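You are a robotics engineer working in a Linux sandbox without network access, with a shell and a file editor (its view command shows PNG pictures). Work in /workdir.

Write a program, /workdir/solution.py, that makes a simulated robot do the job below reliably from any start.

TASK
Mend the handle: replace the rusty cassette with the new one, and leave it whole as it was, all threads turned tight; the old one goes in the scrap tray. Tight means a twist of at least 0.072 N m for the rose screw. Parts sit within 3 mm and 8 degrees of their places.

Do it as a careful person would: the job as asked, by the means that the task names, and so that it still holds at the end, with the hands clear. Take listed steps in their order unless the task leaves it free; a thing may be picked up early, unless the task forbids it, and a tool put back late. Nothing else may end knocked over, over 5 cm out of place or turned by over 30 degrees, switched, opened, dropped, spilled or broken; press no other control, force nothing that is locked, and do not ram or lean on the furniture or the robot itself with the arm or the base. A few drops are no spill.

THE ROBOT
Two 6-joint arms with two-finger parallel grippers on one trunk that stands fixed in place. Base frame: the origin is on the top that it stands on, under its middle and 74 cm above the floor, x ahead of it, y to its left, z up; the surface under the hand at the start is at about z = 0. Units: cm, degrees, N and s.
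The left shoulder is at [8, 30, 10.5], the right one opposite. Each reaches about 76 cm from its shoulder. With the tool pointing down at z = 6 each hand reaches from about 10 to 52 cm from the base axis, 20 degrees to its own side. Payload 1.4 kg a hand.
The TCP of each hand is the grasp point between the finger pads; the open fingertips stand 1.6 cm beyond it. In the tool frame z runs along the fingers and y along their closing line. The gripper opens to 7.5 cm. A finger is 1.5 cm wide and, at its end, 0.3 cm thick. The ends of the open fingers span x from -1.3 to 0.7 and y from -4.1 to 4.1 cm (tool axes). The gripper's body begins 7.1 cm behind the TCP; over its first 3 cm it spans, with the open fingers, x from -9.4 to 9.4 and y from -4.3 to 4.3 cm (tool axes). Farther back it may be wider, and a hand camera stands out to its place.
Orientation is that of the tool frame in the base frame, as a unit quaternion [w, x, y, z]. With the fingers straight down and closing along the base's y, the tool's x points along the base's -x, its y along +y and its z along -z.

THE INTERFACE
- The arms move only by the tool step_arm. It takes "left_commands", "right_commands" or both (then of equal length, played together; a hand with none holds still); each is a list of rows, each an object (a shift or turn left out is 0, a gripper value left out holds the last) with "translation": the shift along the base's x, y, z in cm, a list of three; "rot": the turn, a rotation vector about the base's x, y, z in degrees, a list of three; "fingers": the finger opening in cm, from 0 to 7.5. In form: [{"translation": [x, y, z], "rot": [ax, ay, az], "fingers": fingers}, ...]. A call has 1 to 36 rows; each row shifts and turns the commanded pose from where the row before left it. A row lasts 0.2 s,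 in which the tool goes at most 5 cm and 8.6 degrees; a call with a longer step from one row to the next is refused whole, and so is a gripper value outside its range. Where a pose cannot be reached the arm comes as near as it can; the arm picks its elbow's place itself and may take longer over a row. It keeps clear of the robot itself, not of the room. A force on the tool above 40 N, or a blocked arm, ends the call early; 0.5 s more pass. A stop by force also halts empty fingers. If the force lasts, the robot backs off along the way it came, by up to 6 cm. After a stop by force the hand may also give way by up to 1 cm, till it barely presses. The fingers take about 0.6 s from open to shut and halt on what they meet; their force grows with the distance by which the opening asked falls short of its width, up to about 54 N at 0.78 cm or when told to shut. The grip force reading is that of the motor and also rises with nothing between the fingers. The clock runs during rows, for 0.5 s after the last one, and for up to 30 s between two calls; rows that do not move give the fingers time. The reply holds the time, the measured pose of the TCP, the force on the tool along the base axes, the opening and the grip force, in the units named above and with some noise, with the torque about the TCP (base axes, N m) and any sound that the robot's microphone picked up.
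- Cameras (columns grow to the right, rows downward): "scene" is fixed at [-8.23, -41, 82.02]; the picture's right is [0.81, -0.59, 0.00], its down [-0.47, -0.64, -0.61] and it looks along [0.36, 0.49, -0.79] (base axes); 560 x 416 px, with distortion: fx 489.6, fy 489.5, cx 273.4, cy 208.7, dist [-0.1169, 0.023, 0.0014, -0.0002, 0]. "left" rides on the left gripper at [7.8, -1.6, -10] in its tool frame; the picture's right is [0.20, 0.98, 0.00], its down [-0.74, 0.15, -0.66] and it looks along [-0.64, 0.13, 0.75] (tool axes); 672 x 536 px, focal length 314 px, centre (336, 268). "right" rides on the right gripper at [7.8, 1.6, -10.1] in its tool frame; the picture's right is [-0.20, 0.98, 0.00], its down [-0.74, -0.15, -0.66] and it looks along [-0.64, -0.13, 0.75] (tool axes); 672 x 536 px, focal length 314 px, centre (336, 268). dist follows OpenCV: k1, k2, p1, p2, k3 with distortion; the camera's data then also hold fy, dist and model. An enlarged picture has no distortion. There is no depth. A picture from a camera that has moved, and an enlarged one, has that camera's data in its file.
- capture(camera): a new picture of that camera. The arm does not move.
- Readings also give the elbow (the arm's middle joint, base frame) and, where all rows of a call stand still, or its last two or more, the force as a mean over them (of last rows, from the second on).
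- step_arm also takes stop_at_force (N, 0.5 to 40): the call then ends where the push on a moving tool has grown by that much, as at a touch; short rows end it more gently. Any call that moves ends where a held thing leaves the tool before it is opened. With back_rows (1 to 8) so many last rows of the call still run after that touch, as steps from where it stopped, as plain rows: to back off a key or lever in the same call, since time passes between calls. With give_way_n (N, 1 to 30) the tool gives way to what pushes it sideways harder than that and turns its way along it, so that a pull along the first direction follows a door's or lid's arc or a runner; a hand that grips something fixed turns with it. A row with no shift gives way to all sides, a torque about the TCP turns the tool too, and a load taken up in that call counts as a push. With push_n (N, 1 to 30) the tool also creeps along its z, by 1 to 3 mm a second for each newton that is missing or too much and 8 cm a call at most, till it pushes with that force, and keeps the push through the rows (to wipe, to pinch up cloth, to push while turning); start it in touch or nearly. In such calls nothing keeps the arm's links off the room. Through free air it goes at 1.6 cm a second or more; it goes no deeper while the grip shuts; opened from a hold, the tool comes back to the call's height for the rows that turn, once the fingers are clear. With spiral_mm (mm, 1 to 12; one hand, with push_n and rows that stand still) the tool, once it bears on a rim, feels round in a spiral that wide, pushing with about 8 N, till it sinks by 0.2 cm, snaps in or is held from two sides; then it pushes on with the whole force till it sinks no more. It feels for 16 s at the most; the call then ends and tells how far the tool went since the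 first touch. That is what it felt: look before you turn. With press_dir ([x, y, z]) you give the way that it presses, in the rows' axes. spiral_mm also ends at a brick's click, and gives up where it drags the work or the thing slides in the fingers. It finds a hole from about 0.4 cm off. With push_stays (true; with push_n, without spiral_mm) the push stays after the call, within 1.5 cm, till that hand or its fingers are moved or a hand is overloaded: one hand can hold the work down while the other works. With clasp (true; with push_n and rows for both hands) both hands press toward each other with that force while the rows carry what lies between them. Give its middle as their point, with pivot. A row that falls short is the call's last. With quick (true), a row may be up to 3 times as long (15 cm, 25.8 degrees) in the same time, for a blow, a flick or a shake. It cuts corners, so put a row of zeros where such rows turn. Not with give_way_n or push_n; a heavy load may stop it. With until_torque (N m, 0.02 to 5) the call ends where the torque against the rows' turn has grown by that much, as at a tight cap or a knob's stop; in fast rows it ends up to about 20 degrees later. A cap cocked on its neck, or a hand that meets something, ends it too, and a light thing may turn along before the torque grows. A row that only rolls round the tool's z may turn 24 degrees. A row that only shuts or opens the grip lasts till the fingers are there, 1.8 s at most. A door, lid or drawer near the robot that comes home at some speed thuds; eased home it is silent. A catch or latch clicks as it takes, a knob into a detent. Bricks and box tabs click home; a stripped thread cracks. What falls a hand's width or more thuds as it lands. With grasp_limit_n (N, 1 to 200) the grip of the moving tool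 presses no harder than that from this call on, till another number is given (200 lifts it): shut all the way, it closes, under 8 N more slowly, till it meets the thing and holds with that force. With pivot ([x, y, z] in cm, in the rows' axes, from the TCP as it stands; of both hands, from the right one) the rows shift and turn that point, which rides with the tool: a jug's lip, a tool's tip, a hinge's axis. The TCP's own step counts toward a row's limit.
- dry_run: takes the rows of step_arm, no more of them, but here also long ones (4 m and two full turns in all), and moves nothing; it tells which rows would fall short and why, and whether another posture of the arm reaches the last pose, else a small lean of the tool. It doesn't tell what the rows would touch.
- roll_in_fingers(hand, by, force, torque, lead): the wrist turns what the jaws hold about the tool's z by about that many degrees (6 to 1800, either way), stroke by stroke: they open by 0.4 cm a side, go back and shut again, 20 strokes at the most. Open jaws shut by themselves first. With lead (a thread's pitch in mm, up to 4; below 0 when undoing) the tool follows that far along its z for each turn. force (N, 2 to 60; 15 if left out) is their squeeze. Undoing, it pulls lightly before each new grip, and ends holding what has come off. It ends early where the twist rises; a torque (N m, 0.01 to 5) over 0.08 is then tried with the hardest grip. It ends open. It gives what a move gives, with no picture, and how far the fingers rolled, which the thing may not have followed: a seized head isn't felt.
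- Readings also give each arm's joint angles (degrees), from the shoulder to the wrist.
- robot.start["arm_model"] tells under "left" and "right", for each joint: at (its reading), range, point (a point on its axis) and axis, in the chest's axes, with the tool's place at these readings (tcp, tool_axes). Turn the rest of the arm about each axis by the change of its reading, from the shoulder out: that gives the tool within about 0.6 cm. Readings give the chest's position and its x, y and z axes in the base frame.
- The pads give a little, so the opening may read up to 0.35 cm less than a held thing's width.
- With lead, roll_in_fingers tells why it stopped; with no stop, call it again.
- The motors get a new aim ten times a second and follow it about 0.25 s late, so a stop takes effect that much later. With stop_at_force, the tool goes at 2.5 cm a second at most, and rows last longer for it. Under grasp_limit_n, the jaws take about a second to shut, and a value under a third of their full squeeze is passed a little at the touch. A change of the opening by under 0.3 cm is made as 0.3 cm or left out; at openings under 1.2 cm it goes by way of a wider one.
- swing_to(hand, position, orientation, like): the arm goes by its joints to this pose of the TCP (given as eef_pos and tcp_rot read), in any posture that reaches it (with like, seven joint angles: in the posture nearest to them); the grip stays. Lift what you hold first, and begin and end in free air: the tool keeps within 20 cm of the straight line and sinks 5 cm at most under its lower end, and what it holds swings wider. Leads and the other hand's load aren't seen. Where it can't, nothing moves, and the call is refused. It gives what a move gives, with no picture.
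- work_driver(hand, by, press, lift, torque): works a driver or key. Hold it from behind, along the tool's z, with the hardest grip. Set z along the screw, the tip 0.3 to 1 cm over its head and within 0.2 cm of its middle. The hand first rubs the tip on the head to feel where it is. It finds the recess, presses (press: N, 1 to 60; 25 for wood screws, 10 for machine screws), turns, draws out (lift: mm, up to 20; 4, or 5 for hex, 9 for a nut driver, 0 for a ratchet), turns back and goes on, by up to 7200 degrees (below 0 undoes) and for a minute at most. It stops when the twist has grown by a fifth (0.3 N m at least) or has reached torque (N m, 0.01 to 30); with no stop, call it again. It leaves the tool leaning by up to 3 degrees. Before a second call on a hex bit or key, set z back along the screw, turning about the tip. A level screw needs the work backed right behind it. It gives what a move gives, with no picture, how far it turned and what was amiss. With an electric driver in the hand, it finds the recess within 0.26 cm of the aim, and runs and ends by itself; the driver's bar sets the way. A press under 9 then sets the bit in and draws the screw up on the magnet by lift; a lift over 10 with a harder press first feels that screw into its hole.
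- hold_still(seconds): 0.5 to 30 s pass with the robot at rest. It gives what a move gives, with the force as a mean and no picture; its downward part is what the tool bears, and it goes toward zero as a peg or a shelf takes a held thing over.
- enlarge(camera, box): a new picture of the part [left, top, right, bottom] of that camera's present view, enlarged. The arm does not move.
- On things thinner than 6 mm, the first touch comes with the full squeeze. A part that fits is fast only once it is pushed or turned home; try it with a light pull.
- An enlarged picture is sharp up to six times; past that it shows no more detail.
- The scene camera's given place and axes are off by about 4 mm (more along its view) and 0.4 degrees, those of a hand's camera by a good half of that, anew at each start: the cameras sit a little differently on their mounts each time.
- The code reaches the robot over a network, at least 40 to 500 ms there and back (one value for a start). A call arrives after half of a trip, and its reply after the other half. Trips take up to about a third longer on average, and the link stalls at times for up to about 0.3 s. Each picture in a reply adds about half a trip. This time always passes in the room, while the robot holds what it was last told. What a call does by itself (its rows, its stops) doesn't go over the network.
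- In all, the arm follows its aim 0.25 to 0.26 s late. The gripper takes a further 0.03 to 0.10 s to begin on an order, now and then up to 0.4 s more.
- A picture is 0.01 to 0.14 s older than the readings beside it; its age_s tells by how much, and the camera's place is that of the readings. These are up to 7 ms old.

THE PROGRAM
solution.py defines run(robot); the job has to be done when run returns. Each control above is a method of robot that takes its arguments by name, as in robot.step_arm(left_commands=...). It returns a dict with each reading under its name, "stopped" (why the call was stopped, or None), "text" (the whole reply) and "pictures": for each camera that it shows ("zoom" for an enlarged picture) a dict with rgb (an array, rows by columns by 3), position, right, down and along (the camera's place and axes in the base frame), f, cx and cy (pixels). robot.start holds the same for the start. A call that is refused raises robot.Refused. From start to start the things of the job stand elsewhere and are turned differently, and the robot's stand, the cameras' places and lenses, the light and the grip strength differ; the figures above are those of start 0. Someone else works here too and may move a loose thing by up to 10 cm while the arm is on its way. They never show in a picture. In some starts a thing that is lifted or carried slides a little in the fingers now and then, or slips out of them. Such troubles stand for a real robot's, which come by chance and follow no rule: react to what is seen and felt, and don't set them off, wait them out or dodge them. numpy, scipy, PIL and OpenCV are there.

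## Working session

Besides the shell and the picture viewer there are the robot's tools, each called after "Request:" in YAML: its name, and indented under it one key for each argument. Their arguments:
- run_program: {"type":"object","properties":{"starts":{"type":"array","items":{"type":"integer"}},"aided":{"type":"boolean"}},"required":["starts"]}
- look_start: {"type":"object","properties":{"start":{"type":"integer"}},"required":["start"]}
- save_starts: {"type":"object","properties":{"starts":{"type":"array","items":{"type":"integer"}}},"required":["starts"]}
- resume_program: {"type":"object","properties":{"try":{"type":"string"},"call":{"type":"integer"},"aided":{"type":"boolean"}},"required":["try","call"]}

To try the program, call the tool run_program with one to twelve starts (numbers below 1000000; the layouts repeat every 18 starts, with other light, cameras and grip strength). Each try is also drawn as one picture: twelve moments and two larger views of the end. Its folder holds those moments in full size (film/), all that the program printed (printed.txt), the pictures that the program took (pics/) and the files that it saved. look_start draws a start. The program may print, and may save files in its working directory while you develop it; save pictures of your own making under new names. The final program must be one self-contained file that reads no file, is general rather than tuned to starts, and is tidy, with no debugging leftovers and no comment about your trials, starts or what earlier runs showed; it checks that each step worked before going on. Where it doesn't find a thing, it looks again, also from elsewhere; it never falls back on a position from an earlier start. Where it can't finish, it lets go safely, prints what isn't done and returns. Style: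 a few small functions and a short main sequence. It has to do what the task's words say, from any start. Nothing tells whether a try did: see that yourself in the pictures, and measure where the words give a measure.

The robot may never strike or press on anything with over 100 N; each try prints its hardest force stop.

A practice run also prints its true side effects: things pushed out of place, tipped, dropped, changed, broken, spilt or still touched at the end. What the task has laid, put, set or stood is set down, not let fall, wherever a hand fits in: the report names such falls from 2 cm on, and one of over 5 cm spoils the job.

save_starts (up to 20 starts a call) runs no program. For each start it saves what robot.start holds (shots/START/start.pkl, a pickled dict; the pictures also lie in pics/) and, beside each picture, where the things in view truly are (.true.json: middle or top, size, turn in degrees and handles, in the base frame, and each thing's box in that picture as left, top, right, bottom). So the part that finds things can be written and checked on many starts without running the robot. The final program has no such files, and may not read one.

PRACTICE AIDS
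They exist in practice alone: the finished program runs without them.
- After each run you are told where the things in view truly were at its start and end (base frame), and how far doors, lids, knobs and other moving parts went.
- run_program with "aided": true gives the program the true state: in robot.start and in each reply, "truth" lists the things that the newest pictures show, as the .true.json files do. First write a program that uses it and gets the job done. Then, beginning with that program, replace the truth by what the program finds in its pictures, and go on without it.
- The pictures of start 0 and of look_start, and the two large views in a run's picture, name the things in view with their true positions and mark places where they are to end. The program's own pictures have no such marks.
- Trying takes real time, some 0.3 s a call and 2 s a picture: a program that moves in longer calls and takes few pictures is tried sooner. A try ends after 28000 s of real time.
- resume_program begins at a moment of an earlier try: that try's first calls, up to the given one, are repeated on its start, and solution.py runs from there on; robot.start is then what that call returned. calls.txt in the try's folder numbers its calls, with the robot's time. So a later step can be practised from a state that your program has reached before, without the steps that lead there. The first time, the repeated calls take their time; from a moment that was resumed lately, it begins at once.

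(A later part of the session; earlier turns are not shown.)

```bash
cd /workdir && cat src/1_geo.py src/2_see.py
```

```text
"""Replace the rusty spring cassette of a door handle.

Lever and cover are pulled off, the screws are undone with the fingertips and travel in the rose
plate, the cassettes are swapped, and all is put back. Units are cm, degrees and N. Poses are 4x4
matrices in the door's frame: the base's axes, with the origin on the table under the spindle.
"""
from contextlib import suppress
from dataclasses import dataclass
from itertools import chain, groupby, islice, product

import cv2
import numpy as np
from numpy.linalg import inv, norm
from scipy import ndimage
from scipy.optimize import least_squares
from scipy.spatial.transform import Rotation

DOOR_TOP, PLATE_TOP, SPINDLE_TOP = 3.5, 5.3, 8.5
DOOR = np.array([[-7, -6, DOOR_TOP], [7, -6, DOOR_TOP], [7, 15, DOOR_TOP], [-7, 15, DOOR_TOP]])
SCREWS = (1.8, -1.8)        # their places along y
PITCH, THREAD = .08, 6.6    # a screw's rise a turn, and its turns from tight to loose
TIGHT_TOP, LOOSE_TOP = 5.7, 6.2   # the height of a screw's top
TIP = 1.6                   # from the TCP to the fingertips
TIGHT = 0.072               # N m


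class Failed(Exception):
    """A step did not work."""


class Stuck(Failed):
    """A part does not come off."""


class Askew(Exception):
    """The plate's screws do not meet their threads."""


# ---------------------------------------------------------------- geometry

def rot(vector):
    return cv2.Rodrigues(np.radians(np.asarray(vector, float)))[0]


def rotvec(R):
    return np.degrees(cv2.Rodrigues(R)[0].ravel())


def pose(p=(0, 0, 0), R=np.eye(3)):
    T = np.eye(4)
    T[:3, :3], T[:3, 3] = R, p
    return T


def flat(x, y, z, yaw=0):
    return pose([x, y, z], rot([0, 0, yaw]))


def nudge(x):
    return pose(x[:3], rot(x[3:6]))


def nudges(steps, middle):
    """Poses that shift, and turn about the middle round y, x and z."""
    poses = np.tile(np.eye(4), (len(steps), 1, 1))
    poses[:, :3, :3] = Rotation.from_euler("yxz", steps[:, 3:], degrees=True).as_matrix()
    poses[:, :3, 3] = steps[:, :3] + middle - poses[:, :3, :3] @ middle
    return poses


def about(point, vector):
    R = rot(vector)
    return pose(point - R @ point, R)


def raised(T, dz):
    return pose([0, 0, dz]) @ T


def at_height(T, z):
    return raised(T, z - T[2, 3])


def down(yaw, lean=0):
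    """Fingers down, the camera looking toward yaw, and the fingers leaning that way."""
    return rot([0, 0, yaw]) @ rot([0, -lean, 0]) @ np.diag([-1.0, 1, -1])


def apply(T, points):
    return np.asarray(points, float) @ T[:3, :3].T + T[:3, 3]


def unit(v):
    return v / np.maximum(norm(v, axis=-1, keepdims=True), 1e-9)


def wrap(angle, period=360):
    return (angle + period / 2) % period - period / 2


def heading(v):
    return np.degrees(np.arctan2(v[1], v[0]))


def yaw_of(T):
    return heading(T[:, 1]) - 90


def tilt_of(T):
    return np.degrees(np.arccos(np.clip(T[2, 2], -1, 1)))


def grid(*axes):
    return np.stack(np.meshgrid(*axes, indexing="ij"), -1).reshape(-1, len(axes))


def outside(points, x0, x1, y0, y1):
    """How far the points lie outside a rectangle, seen from above."""
    x, y = points[..., 0], points[..., 1]
    return np.hypot(x - np.clip(x, x0, x1), y - np.clip(y, y0, y1))


# ---------------------------------------------------------------- pictures

class View:
    """A picture with its camera's pose T; log holds the colours' logarithms."""

    def __init__(self, picture):
        u, _, vt = np.linalg.svd(np.transpose([picture["right"], picture["down"], picture["along"]]))
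        self.T = pose(picture["position"], u @ vt)
        self.f, self.centre = picture["f"], np.array([picture["cx"], picture["cy"]]) - .5
        rgb = np.ascontiguousarray(picture["rgb"])
        if picture.get("dist") is not None:
            K = np.array([[self.f, 0, self.centre[0]], [0, picture["fy"], self.centre[1]], [0, 0, 1]])
            rgb = cv2.undistort(rgb, K, np.array(picture["dist"], float))
        self.size = np.array(rgb.shape[1::-1])
        self.log = np.log(rgb.astype(np.float32) + 8)

    def project(self, points, camera=None):
        c = apply(inv(self.T if camera is None else camera), points)
        return self.centre + self.f * c[..., :2] / np.maximum(c[..., 2:], .5)

    def rays(self, pixels):
        xy = (np.asarray(pixels, float) - self.centre) / self.f
        return np.concatenate([xy, np.ones_like(xy[..., :1])], -1)

    def hit(self, pixels, z, camera=None):
        """Where the pixels' rays meet the plane at height z."""
        T = self.T if camera is None else camera
        rays = self.rays(pixels) @ T[:3, :3].T
        return T[:3, 3] + rays * (z - T[2, 3]) / rays[..., 2:]

    def shows(self, pixels, margin=3):
        return np.all((pixels > margin) & (pixels < self.size - 1 - margin), axis=-1)

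    def scale(self, point):
        """Pixels a cm at the point."""
        return self.f / max(apply(inv(self.T), point)[2], 1)

    def blurred(self, sigma):
        return cv2.GaussianBlur(self.log, (0, 0), sigma)


def sample(image, pixels):
    return np.concatenate([cv2.remap(image, rows, None, cv2.INTER_LINEAR, borderMode=cv2.BORDER_REPLICATE)
                           for rows in np.array_split(pixels.astype(np.float32), len(pixels) // 30000 + 1)])


def placed(points, places):
    """The points at each of the places (x, y, z, yaw)."""
    turned = (points[:, 0] + 1j * points[:, 1]) * np.exp(1j * np.radians(places[:, 3:]))
    return np.stack([turned.real, turned.imag, 0 * turned.real + points[:, 2]], -1) + places[:, None, :3]


def mean_at(view, image, points, places, unseen):
    """For each place, the image's mean over the points."""
    pixels = view.project(placed(points, places))
    return np.where(view.shows(pixels), sample(image, pixels), unseen).mean(1)


def match_door(view, places):
    """The place that best shows a white slab with a dark brown handle on it and none round it."""
    image = view.blurred(1)
    pale, light = image[..., 2] - image[..., 0], image[..., 1]
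    bright = light > np.percentile(light, 60) - .7
    wood, white = np.percentile(pale[bright], [20, 97])
    slab = np.clip((pale - wood) / (white - wood) * 3 - 1, 0, 1).astype(np.float32) * bright
    brown = (~bright & (pale < (wood + white) / 2)).astype(np.float32)
    table = (1 - slab) * np.where(bright, 1, .5).astype(np.float32)
    points = grid(np.arange(-8, 8.1, 2), np.linspace(-7, 16, 12), [DOOR_TOP])
    within = outside(points, -7, 7, -6, 15) == 0
    handle = np.r_[grid([-1.5, 0, 1.5], [-1.5, 0, 1.5], [6.1]), grid([0], np.arange(11), [9.8])]
    score = (mean_at(view, slab, points[within], places, .4) + mean_at(view, table, points[~within], places, .5)
             + .7 * mean_at(view, brown, handle, places, .2))
    return flat(*places[score.argmax()])


def door_edges(view, reach):
    """The edges of the door's top, each as (number, two rays through it, its doubt in pixels)."""
    image = view.blurred(.8)
    pixels = view.project(grid(np.linspace(-5, 5, 15), np.linspace(-4, 13, 21), [DOOR_TOP]))
    pixels = pixels[view.shows(pixels)]
    if len(pixels) < 10:
        return []
    colours = sample(image, pixels[None])[0]
    white = np.median(colours[colours[:, 2] >= np.percentile(colours[:, 2], 90) - .2], axis=0)
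    edges = []
    for k in range(4):
        a, b = DOOR[k], DOOR[(k + 1) % 4]
        points = np.linspace(a, b, 100)[2:-2]
        points = points[view.shows(view.project(points), -reach / 2)]
        pixels = view.project(points)
        if len(points) < 12 or norm(pixels[-1] - pixels[0]) < 30:
            continue
        normal = unit(pixels[-1] - pixels[0])[::-1] * [1, -1]
        normal *= np.sign(normal @ (view.project(points[0] + np.cross(b - a, [0, 0, .01])) - pixels[0]))
        face = np.mean((view.project(points - [0, 0, DOOR_TOP]) - pixels) @ normal)
        found = white_edge(view, image, white, pixels[0], pixels[-1], normal, reach, face > 4)
        if found is not None:
            edges.append((k, unit(view.rays(found)), .3 if face < 0 else 3 if face < 5 else .6))
    return edges


def white_edge(view, image, white, start, end, normal, reach, innermost):
    """Two pixels on the straight line near start-end at which the white ends, or None."""
    count = int(norm(end - start) / 3)
    base, offsets, each = np.linspace(start, end, count), np.arange(-reach - 6, reach + 7), np.arange(count)
    pixels = base[:, None] + offsets[:, None] * normal
    profile = sample(image, pixels)
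    drop = -np.gradient(profile[..., 1:].mean(-1), axis=1)
    inner, outer = np.roll(profile, 3, 1), np.roll(profile, -4, 1)
    votes = (np.clip(drop / .03, 0, 1) * view.shows(pixels) * (outer[..., 0] > inner[..., 0] - .8)
             * (abs(inner[..., 2] - inner[..., 0] - white[2] + white[0]) < .13) * (inner[..., 2] > white[2] - .6))
    ends = grid(*[np.arange(2 * reach + 1) + 6] * 2)
    lines = np.rint(np.linspace(ends[:, 0], ends[:, 1], count).T).astype(int)
    score = (votes * (1 + drop))[each, lines].sum(1)
    best, rivals = score.argmax(), score * np.all(ends < ends[score.argmax()] - 3, axis=1)
    if innermost and rivals.max() > score[best] / 2:
        best = rivals.argmax()
    near = lines[best][:, None] + np.arange(-2, 3)
    peak = near[each, drop[each[:, None], near].argmax(1)]
    before, at, after = (drop[each, peak + i] for i in (-1, 0, 1))
    offset = offsets[peak] + (before - after) / 2 / np.minimum(before - 2 * at + after, -1e-6)
    good = (votes[each, peak] > .4) & (at >= before) & (at >= after)
    for tolerance in (1.5, 1, .7, .7):
        if good.sum() < max(10, count / 6):
            return None
        line = np.polyfit(each[good], offset[good], 1)
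        good &= abs(np.polyval(line, each) - offset) < tolerance
    along = each[good].mean() + each[good].std() * np.array([-1, 1])
    return start + np.outer(along / (count - 1), end - start) + np.outer(np.polyval(line, along), normal)


def edge_misfit(camera, edges):
    return np.concatenate([rays @ camera[:3, :3].T @ unit(np.cross(DOOR[k] - camera[:3, 3], DOOR[(k + 1) % 4] - DOOR[k]))
                           * 314 / doubt for k, rays, doubt in edges])


def fingertip(view):
    """The pixel of the near corner of the dark finger in an enlarged picture, or None."""
    red = view.blurred(1.5)[..., 0]
    finger, ground = np.percentile(red[len(red) * 4 // 5:], 8), np.percentile(red, 60)
    labels, _ = ndimage.label(red < .35 * finger + .65 * ground)
    if ground - finger < .5 or not labels[-1].any():
        return None
    rows, columns = np.nonzero(labels == np.bincount(labels[-1][labels[-1] > 0]).argmax())
    points = view.hit(np.c_[columns, rows], TIP, view.mount)
    front = points[:, 0].max()
    if not .3 < np.ptp(points[points[:, 0] > front - .4, 1]) < .85:
        return None
    return view.project([front, points[points[:, 0] > front - .06, 1].mean(), TIP], view.mount)
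```

```bash
cd /workdir && cat src/2_shape.py
```

```text
# ---------------------------------------------------------------- shapes

def ring(radius, z, y=0, count=48):
    a = np.arange(count) * 2 * np.pi / count
    return np.c_[radius * np.cos(a), y + radius * np.sin(a), z + 0 * a]


def drum(*profile):
    return np.concatenate([ring(radius, z) for radius, z in profile])


def square(side, z):
    return apply(flat(0, 0, z, 45), ring(side / 2 ** .5, 0, count=4))


def bar(half, bottom, top, length, bevel):
    return np.r_[grid([-half, half], [0, length - bevel], [bottom + bevel, top - bevel]),
                 grid([bevel - half, half - bevel], [0, length - bevel], [bottom, top]),
                 grid([bevel - half, half - bevel], [length], [bottom + bevel, top - bevel])]


def along(loops, step=.1):
    """Points at even steps along closed lines, and the line's direction at each."""
    points, directions = [], []
    for loop in loops:
        sides = np.roll(loop, -1, 0) - loop
        ends = np.cumsum(norm(sides, axis=1))
        at = np.arange(step / 2, ends[-1], step)
        side = np.searchsorted(ends, at)
        directions.append(unit(sides[side]))
        points.append(loop[side] + sides[side] - (ends[side] - at)[:, None] * directions[-1])
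    return np.concatenate(points), np.concatenate(directions)


def outline(view, T, bodies):
    """The outline of convex bodies at T as the view shows it, in their own frame."""
    pixels = [view.project(apply(T, body)).astype(np.float32) for body in bodies]
    hulls = [cv2.convexHull(each, returnPoints=False).ravel() for each in pixels]
    parts = []
    for body, hull in zip(bodies, hulls):
        points, directions = along([body[hull]])
        free = [all(cv2.pointPolygonTest(each[other], tuple(pixel), True) < 1 for each, other in zip(pixels, hulls))
                for pixel in view.project(apply(T, points))]
        parts.append((points[free], directions[free]))
    return tuple(map(np.concatenate, zip(*parts)))


def slopes(view, sigma):
    """The colours' gradients as complex numbers, in units of the picture's grain."""
    down_, right = np.gradient(view.blurred(sigma), axis=(0, 1))
    slope = right + 1j * down_
    return slope / (3 * np.median(norm(slope[::4, ::4], axis=-1)) + .003)


def sample_complex(image, pixels):
    return sample(image.real, pixels) + 1j * sample(image.imag, pixels)


def normals(view, points, directions):
    return unit(view.project(points + .01 * directions) - view.project(points)) @ [1j, -1]


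def edge_field(view, blur):
    """At an edge, the square of its normal as a complex number."""
    slope = slopes(view, 1.5)
    return ndimage.gaussian_filter((slope ** 2).sum(-1) / (norm(slope, axis=-1) ** 2 + 1), blur)


def on_edges(view, T, lines, places, blur):
    """For each of the places in the frame T, how well the lines run along edges there, up to 1."""
    points, ahead = (apply(T, placed(each, places)) for each in (lines[0], lines[0] + lines[1]))
    pixels = view.project(points)
    score = (sample_complex(edge_field(view, blur), pixels) / normals(view, points, ahead - points) ** 2).real
    return (score * view.shows(pixels)).mean(1)


def peaks(places, score, apart, least):
    """Up to three of the places that score best and lie apart, as poses."""
    for _ in range(3):
        if score.max() > least:
            best = places[score.argmax()]
            peaks.score = score.max()  #DEV
            yield flat(*best)
            score = np.where(norm(places[:, :2] - best[:2], axis=1) < apart, -1, score)


def matches(view, T, lines, places, blur, least=-1):
    """The poses near T at which the lines run best along edges."""
    score = on_edges(view, T, lines, places, blur * view.scale(T[:3, 3]))
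    return (T @ place for place in peaks(places, score, .25, least))


def nearest_edges(view, slope, points, directions, reach):
    """For each point of a line: whether an edge runs near it, its pixel, and the way to its brighter side."""
    normal, offsets = normals(view, points, directions), np.arange(-reach - 1, reach + 2)
    across = np.c_[normal.real, normal.imag]
    pixels = view.project(points)[:, None] + offsets[:, None] * across[:, None]
    turned = sample_complex(slope, pixels) / normal[:, None, None]
    strength, sideways = norm(turned.real, axis=-1), norm(turned.imag, axis=-1)
    crests = ((strength >= np.roll(strength, 1, 1)) & (strength >= np.roll(strength, -1, 1)) & (strength > .7)
              & (sideways < .5 * strength) & (abs(offsets) <= reach) & view.shows(pixels))
    each, peak = np.arange(len(points)), np.argmax(crests * np.log1p(strength) / (1 + (offsets / reach) ** 2), 1)
    before, at, after = (strength[each, peak + i] for i in (-1, 0, 1))
    shift = np.clip((before - after) / 2 / np.minimum(before - 2 * at + after, -1e-6), -1, 1)
    brighter = np.sign(turned.real[each, peak].sum(-1))
    return crests[each, peak], pixels[each, peak] + shift[:, None] * across, brighter[:, None] * across


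def fit_edges(view, T, lines_at, doubt, blur):
    """Fits a pose near T, and how far light bleeds over edges. Gives it and the share of the lines seen."""
    slope, x, doubt = slopes(view, 1.2), np.zeros(7), np.r_[doubt, 1]
    for reach in (8, 5, 3, 2):
        now = T @ nudge(x)
        points, directions = lines_at(now)
        seen, edge, across = nearest_edges(view, slope, apply(now, points), directions @ now[:3, :3].T, reach)

        def misfit(x):
            return ((view.project(apply(T @ nudge(x), points)) - edge) * across).sum(1)[seen] - x[6]

        for _ in range(2):
            weight = 1 / (1 + (3 * misfit(x) / reach) ** 2)
            x = least_squares(lambda x: np.r_[weight * misfit(x) / blur, x / doubt], x, method="lm", ftol=1e-3).x
    fit_edges.x = x  #DEV
    shown = view.shows(view.project(apply(now, points))).mean()
    return T @ nudge(x), np.sum(abs(misfit(x)) < 1.5) / len(points) / max(shown, .7)


def rim_support(view, field, inside, body, poses, gap):
    """For each pose of a convex body: along its outline, the sums of edges, of the fall of inside, and of 1."""
    ways = ring(1, 0, count=24)[:, :2]
    pixels = view.project(body[::1 + (len(body) > 30)] @ poses[:, :3, :3].transpose(0, 2, 1) + poses[:, None, :3, 3])
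    corners = np.take_along_axis(pixels, (pixels @ ways.T).argmax(1)[..., None], 1)
    sides, outward = np.roll(corners, -1, 1) - corners, unit(ways + np.roll(ways, -1, 0))
    return sum(np.array([(sample_complex(field, at) / (outward @ [1, 1j]) ** 2).real * view.shows(at),
                         sample(inside, at - gap * outward) - sample(inside, at + gap * outward), np.ones(at.shape[:2])])
               * (norm(sides, axis=-1) + 1e-3) for at in (corners + share * sides for share in (.17, .5, .83))).sum(-1)


@dataclass(eq=False)
class Part:
    """A thing whose frame T lies at the middle of its underside, and has no yaw when it is mounted."""
    name: str
    colours: tuple          # the least and most logarithms of red and blue over green, and of green over the picture's
    radius: float
    height: float
    seat: float = 0         # the height of its underside when mounted
    tip: float = 0          # the fingertips' height over its underside when it is held
    box: tuple = (0, 0, 0, 0)   # seen from above, it reaches its radius beyond this rectangle
    bodies: tuple = ()      # convex clouds of points
    marks: tuple = ()       # closed lines on its top
    mouth: tuple = ()       # and on its underside, if that looks different
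    hanging: tuple = ()     # the lower ends of what it takes along
    period: int = 180       # it is the same after this turn
    turns: tuple = (0,)     # the yaws at which it is sought
    yaws: tuple = tuple(range(-180, 180, 15))   # from where it can be gripped
    snaps: bool = False     # it is a push fit
    blur: float = 2.5       # the doubt of its edges in pixels
    T: np.ndarray = None

    @property
    def middle(self):
        return np.array([0, self.box[3] / 2, self.height / 2])

    def mounted(self):
        return [flat(0, 0, self.seat, yaw) for yaw in range(0, 360, self.period)]

    def solid(self):
        return (self.T, *self.box, self.radius, self.T[2, 3] + max(self.height, 1.7))

    def band(self, low, high, step):
        """Points at its top's height that lie between low and high beyond its outline."""
        x0, x1, y0, y1 = np.add(self.box, np.array([-1, 1, -1, 1]) * (self.radius + high))
        points = grid(*(np.linspace(a, b, int((b - a) / step) + 2) for a, b in ((x0, x1), (y0, y1))), [self.height])
        beyond = outside(points, *self.box) - self.radius
        return points[(beyond >= low) & (beyond <= high + .01)]

    def underside(self):
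        """Points under and round it, and under what hangs from it."""
        points = self.band(-9, 0, .5) * [1, 1, 0]
        points[points[:, 1] > 2 * self.radius, 2] = 2.8     # a bar
        return np.concatenate([points, *self.bodies, *self.hanging])

    def lines(self, view, T, marks=None):
        shown = self.mouth if self.mouth and apply(inv(T), view.T[:3, 3])[2] < 0 else self.marks[:marks]
        lines = [outline(view, T, self.bodies)] + [along([mark]) for mark in shown]
        return tuple(map(np.concatenate, zip(*lines)))

    def fits(self, view, T, reach, turn, count):
        """So many poses, at most reach and turn from T, that fit its edges, each with the share that it explains."""
        if self.marks and on_spindle(T) and T[2, 3] < SPINDLE_TOP - .8:
            turn = 0    # the spindle holds its yaw, and hides the hole that tells it
        shifts = np.linspace(-reach, reach, 2 * int(reach / .12) + 1)
        doubt = np.array([reach / 2, reach / 2, .2, 3, 3, 6 if turn else .01])
        lines = [each[::3] for each in self.lines(view, T, marks=1 if turn > 15 else None)]
        places = grid(shifts, shifts, [0], range(-12, 13, 2) if any(self.box) else [0])
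        for T in islice(matches(view, T, lines, places, .08), count):
            if self.marks:  # the first is round, and the others tell its yaw
                T, share = fit_edges(view, T, lambda T: self.lines(view, T, marks=1), doubt * [1, 1, 1, 1, 1, .01], self.blur)
            if self.marks[1:]:
                T = next(matches(view, T, along(self.marks[1:]), grid([0], [0], [0], range(-turn, turn + 1, 2)), .03))
            if len(self.marks) != 1:
                T, share = fit_edges(view, T, lambda T: self.lines(view, T), doubt, self.blur)
            yield T, share

    def measure(self, view, guesses, reach, turn, least):
        """Its pose near one of the guesses, if at least that share of its edges is seen there, or None."""
        best, most = None, 0
        for i, guess in enumerate(guesses):
            for T, share in self.fits(view, guess, reach, turn, 1 if i else 3):
                score = share - .12 * min(norm((T - guess)[:3, 3]) / reach, 1.5)
                if share > least and score > most + self.blur / 50 and (T - guess)[2, 3] > -.8:
                    best, most = T, score
                    self.share = share  #DEV
                    if share > .87:
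                        return best
        return best

    def alike(self, view):
        """How like the part's colour each pixel is, up to 1."""
        image = view.blurred(.8)
        colours = np.dstack([image[..., [0, 2]] - image[..., 1:2], image[..., 1] - np.percentile(image[..., 1], 60)])
        return np.exp(-norm((colours - np.clip(colours, *self.colours)) / [.1, .1, .2], axis=-1) ** 2).astype(np.float32)

    def likeness(self, view, T):
        return mean_at(view, self.alike(view), self.band(-9, -.3, .8), np.array([[*T[:3, 3], yaw_of(T)]]), .3)[0]

    def likely(self, view, places):
        """The places at which the picture looks like the part, the best first."""
        alike, step = self.alike(view), 1.6 if self.box[0] else .8
        places = places[view.shows(view.project(places[:, :3])) & (unit(view.T[:3, 3] - places[:, :3])[:, 2] > .55)]
        within = mean_at(view, alike, self.band(-9, -.3, step), places, .3) if len(places) else np.zeros(0)
        places, within = places[within > .4], within[within > .4]
        if not len(places):
            return []
        score = within - mean_at(view, alike, self.band(.8, 1.9, step), places, .1)
        if not any(self.box):
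            score += on_edges(view, np.eye(4), along([ring(self.radius, self.height)], .4), places, 2)
        return list(peaks(places, score, 2, .35))

    def support(self, view, poses, gap):
        """How well each of the poses suits the view's edges and colours, to within the gap."""
        pixels = gap * view.scale(poses[0, :3, 3])
        images = (1 + gap) * edge_field(view, pixels / 2), cv2.GaussianBlur(self.alike(view), (0, 0), pixels / 2)
        edges, fall, length = sum(rim_support(view, *images, body, poses, pixels) for body in self.bodies)
        score = (.6 * edges + .5 * fall) / length
        facing = np.maximum((unit(view.T[:3, 3] - poses[:, :3, 3]) * poses[:, :3, 2]).sum(1), 0)
        for mark in self.marks[:2]:
            edges, _, length = rim_support(view, *images, mark, poses, pixels)
            score += .5 * facing * (edges / length - .2)
        return score

    def tumbled(self, views, seeds):
        """The pose, however tilted, that best suits all the views, or None.

        Many guesses climb at once, each by steps like its best ones before, and the worst drop out."""
        random = np.random.default_rng(0)
        best = np.resize([raised(T, .5) @ about(self.middle, [0, roll, 0]) for T in seeds
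                          for roll in range(0, 360, 90 if any(self.box) else 180)], (100, 4, 4))
        steps = random.normal(size=(100, 250, 6)) * ((1.5, 1.5, 1.5, 15, 15, 15) if any(self.box) else (1.3, 1.3, 1.3, 35, 35, 35))
        for gap in np.maximum(.6 * .88 ** np.arange(16), .12):
            steps[:, :2] = [0] * 6, [0, 0, 0, 180, 0, 0]
            poses = np.array([T @ nudges(some, self.middle) for T, some in zip(best, steps)])
            score = np.mean([self.support(view, poses.reshape(-1, 4, 4), gap) for view in views], 0).reshape(len(best), -1)
            kept = np.argsort(-score.max(1))[:len(best) * 3 // 4 + 1]
            good = steps[kept[:, None], 2 + np.argsort(-score[kept, 2:])[:, :16]]
            best, steps = poses[kept, score[kept].argmax(1)], random.normal(size=(len(kept), 250, 16)) @ (good - good[:, :1]) / 4
        self.score = score.max()  #DEV
        return best[0] if score.max() > .4 else None


class Plate(Part):
    def measure(self, view, guesses, reach, turn, least):
        """Its square hole leaves a quarter turn open, which the screws' holes tell."""
        T = super().measure(view, guesses, reach, min(turn, 44), least)
        if T is None or turn < 45 or on_spindle(T):
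            return T
        rough = np.minimum(norm(slopes(view, 1.5), axis=-1), 1.5)
        holes = np.array([ring(.3, self.height, y) for y in SCREWS])
        return max(T, T @ flat(0, 0, 0, 90), key=lambda T: sample(rough, view.project(apply(T, holes))).mean(1).prod())


class Tray(Part):
    def mounted(self):
        return []

    def measure(self, view, guesses, *_):
        """The pose nearest to the guess that takes in the ground under its colour, some of which may be hidden, or None."""
        guess = next(guesses)
        ground = grid(*[np.arange(-12, 12, .2)] * 2, [0], [0]) + [*guess[:2, 3], 0, 0]
        covered = mean_at(view, self.alike(view), grid([0], [0], [0, self.height]), ground, 0) > .75
        covered = ndimage.binary_opening(covered.reshape(120, 120), iterations=2).ravel()
        if covered.sum() < 900:
            return None
        points = apply(inv(guess), ground[covered, :3][::7])
        places = grid(*[np.arange(-3, 3.1, .2)] * 2, [0], range(-10, 11, 2))
        within = (outside(placed(points, places), -5.9, 5.9, -4.9, 4.9) == 0).mean(1)
        best = np.argmax(within - norm(places * [.01, .01, 0, .002], axis=1))
        self.share = within[best], covered.sum()  #DEV
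        return guess @ inv(flat(*places[best])) if within[best] > .93 else None


def screw_head(view, T):
    """Where in the frame T the top of a screw's head is; not a number if none is seen near its origin."""
    found = T
    for reach, step in ((.45, .025), (.04, .008)):
        places = grid(*[np.arange(-reach, reach, step)] * 2, [0], [0])
        found = next(matches(view, found, along([ring(.29, 0), ring(.36, 0)], .06), places, .015, .4), None)
        if found is None:
            return np.full(3, np.nan)
    return (inv(T) @ found)[:3, 3]


def screw_heads(view, T, top):
    """How far each screw's head seems to be from its place in the frame T, with its top at that height."""
    return [screw_head(view, T @ pose([0, y, top])) for y in SCREWS]


def handle_parts():
    brown = (.25, -1.5, -3), (.65, -.5, -1.05)
    cassette = dict(radius=2.44, height=1, seat=3.5, tip=.15, bodies=(drum((2.44, 0), (2.44, 1)),),
                    marks=(ring(2.44, 1), square(.86, 1), *(ring(.3, 1, y) for y in SCREWS)))
    return [
        Part("lever", brown, 1, 4, 6.1, 2, (0, 0, 0, 10), period=360, turns=range(0, 360, 10), yaws=(-90, 90), snaps=True, blur=14,
             bodies=(drum((1.2, 0), (1.2, .3)), drum((1, 0), (1, 3.88), (.85, 4.03)), bar(.85, 2.85, 3.82, 11, .2))),
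        Part("cover", brown, 2.84, 2.6, 3.5, .9, period=360, yaws=tuple(range(18, 360, 36)), snaps=True,
             bodies=(drum((2.83, 0), (2.85, 2.25), (2.7, 2.6)),), marks=(ring(.68, 2.6),), mouth=(ring(2.6, 0),)),
        Plate("plate", ((-.1, -.2, -.8), (.15, .1, -.15)), 2.5, .8, 4.5, .3,
              yaws=(*range(-45, 46, 15), *range(135, 226, 15)),
              bodies=(drum((2.5, 0), (2.5, .8)),), marks=(ring(2.5, .8), square(.86, .8)),
              hanging=[ring(.25, -1.7, y, 6) for y in SCREWS]),
        Part("rusty cassette", ((.5, -1.2, -1.5), (1, -.5, -.2)), **cassette),
        Part("new cassette", ((-2, .15, -1.5), (-.25, 1, .5)), **cassette),
        Tray("tray", ((.9, -1.3, -3), (2.5, .3, 1)), .7, 2.2, box=(-5.3, 5.3, -4.3, 4.3), turns=range(0, 180, 10),
             bodies=(grid([-9, 9], [-8, 8], [0, 2.2]),))]


def on_spindle(T):
    return norm(T[:2, 3]) < .6


def resting(part, origin, yaw=0):
    """The places (x, y, z, yaw) on the table and the door at which a part may lie."""
    step = .8 if any(part.box) else .35
    places = grid(np.arange(4, 58, step), np.arange(-54, 46, step), [0], np.add(part.turns, yaw)) - np.r_[origin, 0]
    places[outside(places, -7, 7, -6, 15) == 0, 2] = DOOR_TOP
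    return places
```

```bash
cd /workdir && cat src/3_hand.py; cat src/dev.py src/dev_end.py x19.py
```

```text
# ---------------------------------------------------------------- the arms

JOINTS = [0, 1, 3, 4, 5, 6]
# How far the readings may be off: joints, camera mount, base, sag and wrist, which last, and the
# play of the tool's pose, which changes with the posture.
DOUBT = np.r_[1, .7, 1.2, 3, 3, 4, [.17] * 3, [.2] * 3, 1.5, 1.5, .7, .5, [.3] * 3, [.06] * 3, [.2] * 3]
MOUNT, PLAY = slice(6, 12), slice(19, 25)
TRAVEL = 13.6               # at this height of the TCP, hand and load clear everything


class Hand:
    """One arm, which learns from its camera how far its readings are from the truth."""

    def __init__(self, robot, side):
        self.robot, self.side = robot, side
        model, chest = robot.start["arm_model"][side], np.array(robot.start["chest position"])
        self.axis, self.point, self.zero, self.range = (
            np.array(model[key])[JOINTS] for key in ("axis", "point", "at", "range"))
        self.point = self.point + chest
        axes = Rotation.from_matrix(np.transpose(model["tool_axes"])).as_matrix()
        self.rest = pose(model["tcp"] + chest, axes)
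        self.origin = np.zeros(3)
        self.error, self.cov, self.learnt_at = np.zeros(len(DOUBT)), np.diag(DOUBT ** 2), np.zeros(6)
        self.heard = ""
        self.take(robot.start)
        self.aim = self.read
        self.wide = self.view(robot.start["pictures"][side])

    def take(self, reply):
        w, x, y, z = reply[self.side + "_tcp_rot"]
        self.read = pose(reply[self.side + "_eef_pos"], Rotation.from_quat([x, y, z, w]).as_matrix())
        self.q = np.array(reply[self.side + "_joint angles"])[JOINTS]
        self.width = reply[self.side + "_grip_width"]
        self.force = np.array(reply.get(self.side + "_mean force", reply[self.side + "_force"]))
        self.twist = reply[self.side + "_moment"][2]
        self.heard += str(reply.get("heard", ""))
        self.stopped = reply.get("stopped")
        self.reply = reply  #DEV

    def chain(self, q):
        """The tool's pose at these joint angles, and each joint's axis and place."""
        T, axes, points = np.eye(4), [], []
        for axis, point, turn in zip(self.axis, self.point, q - self.zero):
            axes.append(T[:3, :3] @ axis)
            points.append(apply(T, point))
            T = T @ about(point, axis * turn)
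        return T @ self.rest, np.array(axes), np.array(points)

    def joints(self, read):
        """The joint angles for a pose, or None."""
        q, azimuth = self.zero.copy(), heading(read[:3, 3] - self.point[0])
        q[0], q[5] = azimuth * self.axis[0, 2], wrap(yaw_of(read) - azimuth) * self.axis[5, 2]
        for _ in range(12):
            T, axes, points = self.chain(q)
            miss = np.r_[read[:3, 3] - T[:3, 3], rotvec(read[:3, :3] @ T[:3, :3].T)]
            if abs(miss).max() < .01:
                return q
            J = np.r_[np.radians(np.cross(axes, T[:3, 3] - points)).T, axes.T]
            step = np.linalg.solve(J.T @ J + 1e-6 * np.eye(6), J.T @ miss)
            q = q + step * min(1, 25 / abs(step).max())
        return None

    def fading(self, q):
        keep = np.ones(len(DOUBT))
        keep[PLAY] = np.exp(-norm((q - self.learnt_at) * [1, 1, 1, 1, 1, .2]) / 15)
        return keep

    def true(self, read, q, error=None):
        """Where the tool truly is when it reads so."""
        e = self.error * self.fading(q) if error is None else error
        _, axes, points = self.chain(q)
        turns = e[:6].copy()
        turns[1] += e[15] * (norm(points[3, :2] - points[0, :2]) / 35 - 1)
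        T = pose(e[12:15] - self.origin)
        for axis, point, turn in zip(axes, points, turns):
            T = T @ about(point, axis * turn)
        T = T @ pose(e[16:19] @ [axes[4], np.cross(axes[5], axes[4]), axes[5]]) @ read
        return pose(T[:3, 3] + e[19:22], rot(e[22:25]) @ T[:3, :3])

    @property
    def tool(self):
        return self.true(self.read, self.q)

    @property
    def base(self):
        return self.point[0] - self.origin

    def order(self, goal):
        """The reading at which the tool truly is at the goal, and its joint angles or None."""
        read, q = pose(self.origin) @ goal, self.q
        for _ in range(2):
            read = read @ inv(self.true(read, q)) @ goal
            q = self.joints(read)
            if q is None:
                return read, None
        return read @ inv(self.true(read, q)) @ goal, q

    def reaches(self, goal, roll=6):
        """Whether the arm gets there with a bent elbow, short of its joints' ends and with so much roll to spare."""
        q = self.order(goal)[1]
        return q is not None and q[2] > 20 and np.all(abs(q - self.range.mean(1)) < np.ptp(self.range, axis=1) / 2 - [2, 2, 2, 2, 2, roll])

    def effort(self, goal):
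        """Grows with the reach and with the wrist's roll."""
        out = goal[:2, 3] - self.base[:2]
        return norm(out) / 2 + abs(wrap(yaw_of(goal) - heading(out))) / 15

    def within_reach(self, goal):
        """The goal, leant outward as far as the arm needs that."""
        x, y = unit(goal[:2, 3] - self.base[:2])
        for lean in range(0, 46, 3):
            leant = about(goal[:3, 3], [lean * y, -lean * x, 0]) @ goal
            if self.reaches(leant, roll=0):
                return leant
        raise Failed(f"the {self.side} hand cannot reach {goal[:3, 3].round(1)}")

    def hover(self, T, height):
        return self.within_reach(at_height(T, height))

    # ---- moving

    def step(self, rows, **options):
        """Plays rows while the other hand holds its pose. Tells whether they ran to the end."""
        for i in range(0, len(rows), 36):
            commands = {side + "_commands": [{}] * len(rows[i:i + 36]) for side in ("left", "right")}
            commands[self.side + "_commands"] = rows[i:i + 36]
            reply = self.robot.step_arm(**commands, **options)
            self.take(reply)
            if self.stopped or "out of reach" in reply["text"]:
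                print("   stop:", (reply["stopped"] or reply["text"].split("out of reach")[1].split("\n")[0])[:200 - 120 * bool(self.stopped)], self.tool[:3, 3])  #DEV
                self.aim = self.read
                return False
        return True

    def rows(self, goals, speed=2.5, turn=8.4):
        """The rows that lead straight from goal to goal."""
        rows = []
        for goal in goals:
            read = self.order(goal)[0]
            rows += rows_between(self.aim, read, speed, turn)
            self.aim = read
        return rows

    def follow(self, goals, speed=2.5, **options):
        return self.step(self.rows(goals, speed) + [{}], **options)

    def way(self, start, end, step):
        """The poses between two, so far apart at most in the angles of the first joints."""
        a, b = (self.order(self.within_reach(T))[1] for T in (start, end))
        count = int(max(abs(b - a) / np.minimum(step * np.array([1, 1, 1, 2, 2, 3]), 24))) + 2
        return [self.true(self.chain(q)[0], q) for q in np.linspace(a, b, count)]

    def go(self, rows):
        if not self.step(rows + [{}]):
            trouble = "has lost its load" if "left the tool" in str(self.stopped) else "was stopped"
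            raise Failed(f"the {self.side} hand {trouble} on its way")

    def travel(self, goal, fingers=None):
        """Up, across and down to the goal, leaning outward wherever the arm needs that."""
        goals = [self.within_reach(goal)]
        if norm((goal - self.tool)[:2, 3]) > 1.5 or abs(wrap(yaw_of(goal) - yaw_of(self.tool))) > 20:
            height = max(TRAVEL, goal[2, 3])
            way = self.way(at_height(self.tool, height), at_height(goal, height), 24)
            goals = [self.hover(T, height) for T in way] + goals
        rows = self.rows(goals, 3)
        if fingers is not None:
            rows[len(rows) // 2]["fingers"] = fingers
        self.go(rows)

    def move(self, goal, **options):
        return self.follow([goal], **options)

    def settle(self, goal, within=.07):
        """In free air: takes out what the soft joints have left of the way to the goal."""
        read = self.order(goal)[0]
        rows = rows_between(self.aim, read)
        self.aim = read
        if norm(rows[0]["translation"]) > .03 or norm(rows[0]["rot"]) > .2:
            self.step(rows + [{}])
        for gain in (.9, .7, .6):
            shift, turn = read[:3, 3] - self.read[:3, 3], rotvec(read[:3, :3] @ self.read[:3, :3].T)
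            if norm(shift) < within and norm(turn) < .7:
                break
            self.step(rows_between(pose(), nudge(gain * np.r_[shift, turn])) + [{}])

    def rise(self, height):
        self.move(self.hover(self.tool, max(height, self.tool[2, 3])), speed=.8)

    def stand_aside(self):
        """Folds the arm to its own side, where it is out of the other's way."""
        self.travel(flat(*self.base[:2], 0, 40 * np.sign(self.point[0, 1])) @ pose([24, 0, 15], down(0)), fingers=7.5)

    def grip(self, opening):
        self.step([{"fingers": opening}, {}, {}])

    # ---- seeing

    def view(self, picture):
        view = View(picture)
        view.mount = inv(self.read) @ view.T
        view.T = self.camera(view)
        return view

    def camera(self, view):
        return self.tool @ view.mount @ nudge(self.error[MOUNT])

    def look(self):
        self.wide = self.view(self.robot.capture(camera=self.side)["pictures"][self.side])
        return self.wide

    def zoom(self, points, margin):
        """An enlarged picture of the points and so many cm round them."""
        wide, points = self.wide, np.reshape(points, (-1, 3))
        wide.T = self.camera(wide)
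        pixels = np.clip(wide.project(points), 0, wide.size)
        span = np.ptp(pixels, axis=0) + 2 * margin * wide.scale(points.mean(0))
        half = wide.size / 2 * np.clip(max(span / wide.size), 1 / 6, .9)
        middle = np.clip((pixels.min(0) + pixels.max(0)) / 2, half, wide.size - half)
        box = [int(round(edge)) for edge in np.r_[middle - half, middle + half]]
        return self.view(self.robot.enlarge(camera=self.side, box=box)["pictures"]["zoom"])

    def learn(self, view, misfit):
        """Kalman update of the arm's errors by misfit(tool, camera), unless that is implausible."""
        keep = self.fading(self.q)
        root = np.linalg.cholesky(self.cov * np.outer(keep, keep) + np.diag(DOUBT ** 2 * (1 - keep ** 2) + 1e-10))

        def residuals(z):
            error = self.error * keep + root @ z
            tool = self.true(self.read, self.q, error)
            return np.r_[misfit(tool, tool @ view.mount @ nudge(error[MOUNT])), z]

        fit = least_squares(residuals, np.zeros(len(DOUBT)), method="lm", ftol=1e-3)
        self.cost = fit.cost  #DEV
        if fit.cost > 14:
            return False
        self.error, self.learnt_at = self.error * keep + root @ fit.x, self.q
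        self.cov = root @ inv(fit.jac.T @ fit.jac) @ root.T
        view.T = self.camera(view)
        return True

    def sight_door(self, first=False):
        """Corrects the arm's errors by the door's edges. Tells whether enough of them were seen."""
        view = self.look()
        before = self.tool  #DEV
        if first:
            view.T = inv(match_door(view, grid(*[np.arange(-5, 5, .5)] * 2, [0], [-8, -4, 0, 4, 8]))) @ view.T
        edges = door_edges(view, 24 if first else 10)
        for kept in [edges] + [edges[:i] + edges[i + 1:] for i in range(len(edges))]:
            if len(kept) >= (3 if first else 2) and self.learn(view, lambda _, camera: edge_misfit(camera, kept)):
                print("   door", self.side, len(kept), "of", len(edges), round(self.cost, 1), self.tool[:3, 3] - before[:3, 3], rotvec(self.tool[:3, :3] @ before[:3, :3].T))  #DEV
                return True
        print("   door NOT SEEN", self.side, len(edges)); dump("nodoor", self, view)  #DEV
        return False

    def turn_to(self, goal):
        """Under a sideways load, which the readings do not show: turns the tool as the goal, by the door's edges."""
        def residuals(x):
            camera = pose(x[:3]) @ about(tool[:3, 3], x[3:]) @ view.T
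            return np.r_[edge_misfit(camera, edges) if edges else [], x / [.1, .1, .1, .4, .4, .4]]

        for _ in range(6):
            view, tool = self.look(), self.tool
            edges = door_edges(view, 10)
            bend = least_squares(residuals, np.zeros(6), loss="soft_l1").x
            turn = rotvec(goal[:3, :3] @ tool[:3, :3].T) - bend[3:]
            print("   turn", len(edges), "read", (tool - goal)[:3, 3], "bend", bend, "turn", turn, self.force); self.turn = turn  #DEV
            if norm(turn[:2]) < .22 and abs(turn[2]) < .5:
                break
            self.step(rows_between(pose(), nudge(np.r_[0, 0, 0, turn])) + [{}])

    def sight_tip(self, side):
        """Corrects the camera's place on the hand by one fingertip."""
        corner = np.array([.57, side * (self.width / 2 + .15), TIP])
        view = self.zoom(apply(self.tool, corner), 0)
        pixel = fingertip(view)
        dump("tip", self, view)  #DEV
        return pixel is not None and self.learn(
            view, lambda tool, camera: (view.project(apply(tool, corner), camera) - pixel) / 2.5)


def rows_between(a, b, longest=4.5, widest=8.4):
    shift, turn = b[:3, 3] - a[:3, 3], rotvec(b[:3, :3] @ a[:3, :3].T)
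    count = int(max(norm(shift) / longest, norm(turn) / widest)) + 1
    return [{"translation": (shift / count).tolist(), "rot": (turn / count).tolist()} for _ in range(count)]


import pickle, copy, time
np.set_printoptions(precision=2, suppress=True, linewidth=200)
import builtins
def print(*a, **k):
    if "OFFLINE" in globals(): return builtins.print(*a, **k)
    with open("log.txt", "a") as f: builtins.print(*a, **k, file=f)
    if a and str(a[0]).startswith(("The ", "A screw", "Not done", "RESULT")): builtins.print(*a, **k)
DUMPS = [0]
TRUTH = {}
def dump(name, hand, view, **more):
    DUMPS[0] += 1
    v = dict(view.__dict__); v["log"] = cv2.imencode(".png", np.rint(np.exp(view.log) - 8).clip(0, 255).astype(np.uint8))[1]
    v = {k: x for k, x in v.items() if k in ("T", "f", "centre", "size", "log", "mount")}
    pickle.dump(dict(view=v, tool=hand.tool, side=hand.side, width=hand.width, origin=hand.origin, error=hand.error, truth=TRUTH.get("now"), **more), open(f"d{DUMPS[0]:03d}_{name}.pkl", "wb"))
class Spy:
    def __init__(s, robot): s.r = robot; s.start = pickle.load(open(f'/workdir/runs/{RESUME[0]}/start.pkl', 'rb')) if RESUME else robot.start; pickle.dump(dict(s.start), open('start.pkl', 'wb')); s.Refused = robot.Refused; s.n = 0; TRUTH["start"] = robot.start.get("truth")
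    def __getattr__(s, name):
        def call(**k):
            r = getattr(s.r, name)(**k); s.n += 1
            if "truth" in r and r.get("pictures"): TRUTH["now"] = r["truth"]; TRUTH.setdefault("last", {t["name"]: t for t in TRUTH["start"] or []}).update({t["name"]: t for t in r["truth"]})
            if r.get("heard"): print("   HEARD", r["heard"], "at", r.get("time_s"))
            if "time_s" in r: TRUTH["t"] = r["time_s"]
            TRUTH["n"] = s.n
            return r
        return call
def true_things(word):
    return [(t["centre"], t["yaw"], t.get("tilt")) for t in TRUTH.get("now") or [] if word in t["name"] and "centre" in t]
STATE = {}
NAMES = {"lever": "door lever", "cover": "rose cover", "plate": "rose plate", "tray": "scrap tray"}
def spindle():
    c = [t for t in TRUTH["start"] if t["name"] == "rose cover"][0]["centre"]
    return np.array([c[0], c[1], 0])
def true_pose(name, truth=None):
    for t in truth or TRUTH.get("now") or []:
        if t["name"] == NAMES.get(name, name) and "centre" in t:
            T = flat(*(np.r_[t["centre"][:2], t["foot_top_z"][0]] - spindle()), t["yaw"] + (0 if name == "tray" else 90))
            return T @ pose([0, -4.93, 0]) if name == "lever" else T
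EXPERIMENT = None
RESUME = None   # (run folder, step)
def _checkpoints():
    depth, count = [0], [0]
    def wrap_(f):
        def g(job, *a, **k):
            if depth[0]: return f(job, *a, **k)
            count[0] += 1
            if RESUME and count[0] == 1:
                wides = {h.side: h.wide for h in job.hands}
                s = pickle.load(open(f"/workdir/runs/{RESUME[0]}/step{RESUME[1]:02d}.pkl", "rb"))
                for h, d in zip(job.hands, s["hands"]): h.__dict__.update(d)
                for p, T in zip(job.parts + [job.tray], s["parts"]): p.T = T
                job.__dict__.update(s["job"]); job.hand = None if s["hand"] is None else job.hands[s["hand"]]
                TRUTH.update(s["truth"]); job.robot.n = TRUTH["n"]
                for h in job.hands: h.wide = wides[h.side]
            if RESUME and count[0] < RESUME[1]: return
            pickle.dump(dict(hands=[{k: v for k, v in h.__dict__.items() if k not in ("robot", "reply")} | {"wide": None} for h in job.hands], parts=[p.T for p in job.parts + [job.tray]], truth=TRUTH,
                job={k: v for k, v in job.__dict__.items() if k in ("origin", "held")}, hand=None if job.hand is None else job.hands.index(job.hand)), open(f"step{count[0]:02d}.pkl", "wb"))
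            print(f"=== STEP {count[0]} {getattr(f, 'n', f.__name__)} after call {TRUTH.get('n')} t {TRUTH.get('t')}")
            depth[0] += 1
            if RESUME and count[0] > RESUME[-1]: raise SystemError
            try: return (EXPERIMENT or f)(job, *a, **k)
            finally: depth[0] -= 1
        return g
    for n in ("survey", "find", "bring", "undo", "tighten", "mount_plate"): setattr(Job, n, wrap_(getattr(Job, n)))
def report(job, part, view, T, found):
    true = true_pose(part.name) if TRUTH.get("start") else None
    dump("wide" if T is None else "held" if job.held is not None and part is not job.tray else "locate", job.hand, view, part=part.name, T=T, found=found, true=true)
    if T is None: return
    show = lambda A: None if A is None else f"{A[:3, 3]} {yaw_of(A):.0f}"
    print("   see", part.name, show(T), "->", None if found is None else f"{(found - T)[:3, 3]} {rotvec(found[:3, :3] @ T[:3, :3].T).round(1)}", np.round(getattr(part, "share", 0), 2),
          "| err", None if found is None or true is None else f"{(found - true)[:3, 3].round(1)} {wrap(yaw_of(found) - yaw_of(true), part.period):.0f}", true_things(NAMES.get(part.name, part.name)) if found is None else "")
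def screws(hand, note, pic=False):
    if not TRUTH.get("start"): return
    hand.zoom([0, 0, 5.5], 3.5)
    S = spindle()
    print(f"{note:14s}", [((np.array(t["centre"]) - S).round(2).tolist(), t["tilt"], t["foot_top_z"][0]) + ((t["yaw"],) if "screw" not in t["name"] or pic else ()) for t in TRUTH["now"] if t["name"] in ("rose screw", "rose plate", "new cassette")], hand.force)
_checkpoints()
_run = globals().get("_run", run)
def run(robot):
    try: _run(robot); print("RESULT ended", TRUTH["t"])
    except Failed as e: print("RESULT failed", e, TRUTH["t"])
    except Exception as e:
        import traceback
        print(traceback.format_exc()); print("RESULT CRASH", repr(e)[:100], TRUTH.get("t"))
import random
def _lift(self):
    hand = self.hand
    self.see_held(self.plate)
    seen = hand.tool @ self.held
    push = [PUSH * random.choice((1, 0, -1)) for _ in range(2)] if STATE.get("cycle") else [PUSH, PUSH]
    print("LIFT", push)
    goal = flat(*seen[:3, 3], 180 * round(yaw_of(seen) / 180)) @ pose([*push, .22]) @ inv(self.held)
    hand.move(goal); hand.turn_to(goal); hand.move(raised(goal, 1.2), speed=.65)
Job.lift_screws = _lift
def _run(robot):
    robot = Spy(robot); job = Job(robot); STATE["job"] = job
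    job.survey(); job.find(job.new); job.find(job.tray); random.seed(int(job.origin.sum() * 1e4))
    job.park(job.lever); job.park(job.cover); job.undo(SCREWS[0]); job.undo(SCREWS[1]); job.park(job.plate)
    job.scrap(job.rusty); job.mount(job.new); job.mount_plate()
    for STATE["cycle"] in range(1, 5):
        job.park(job.plate); job.mount_plate()
_print = print
def print(*a, **k):
    if str(a[0]).startswith(("The ", "A screw")): a = ("* " + a[0],)
    _print(*a, **k)
```

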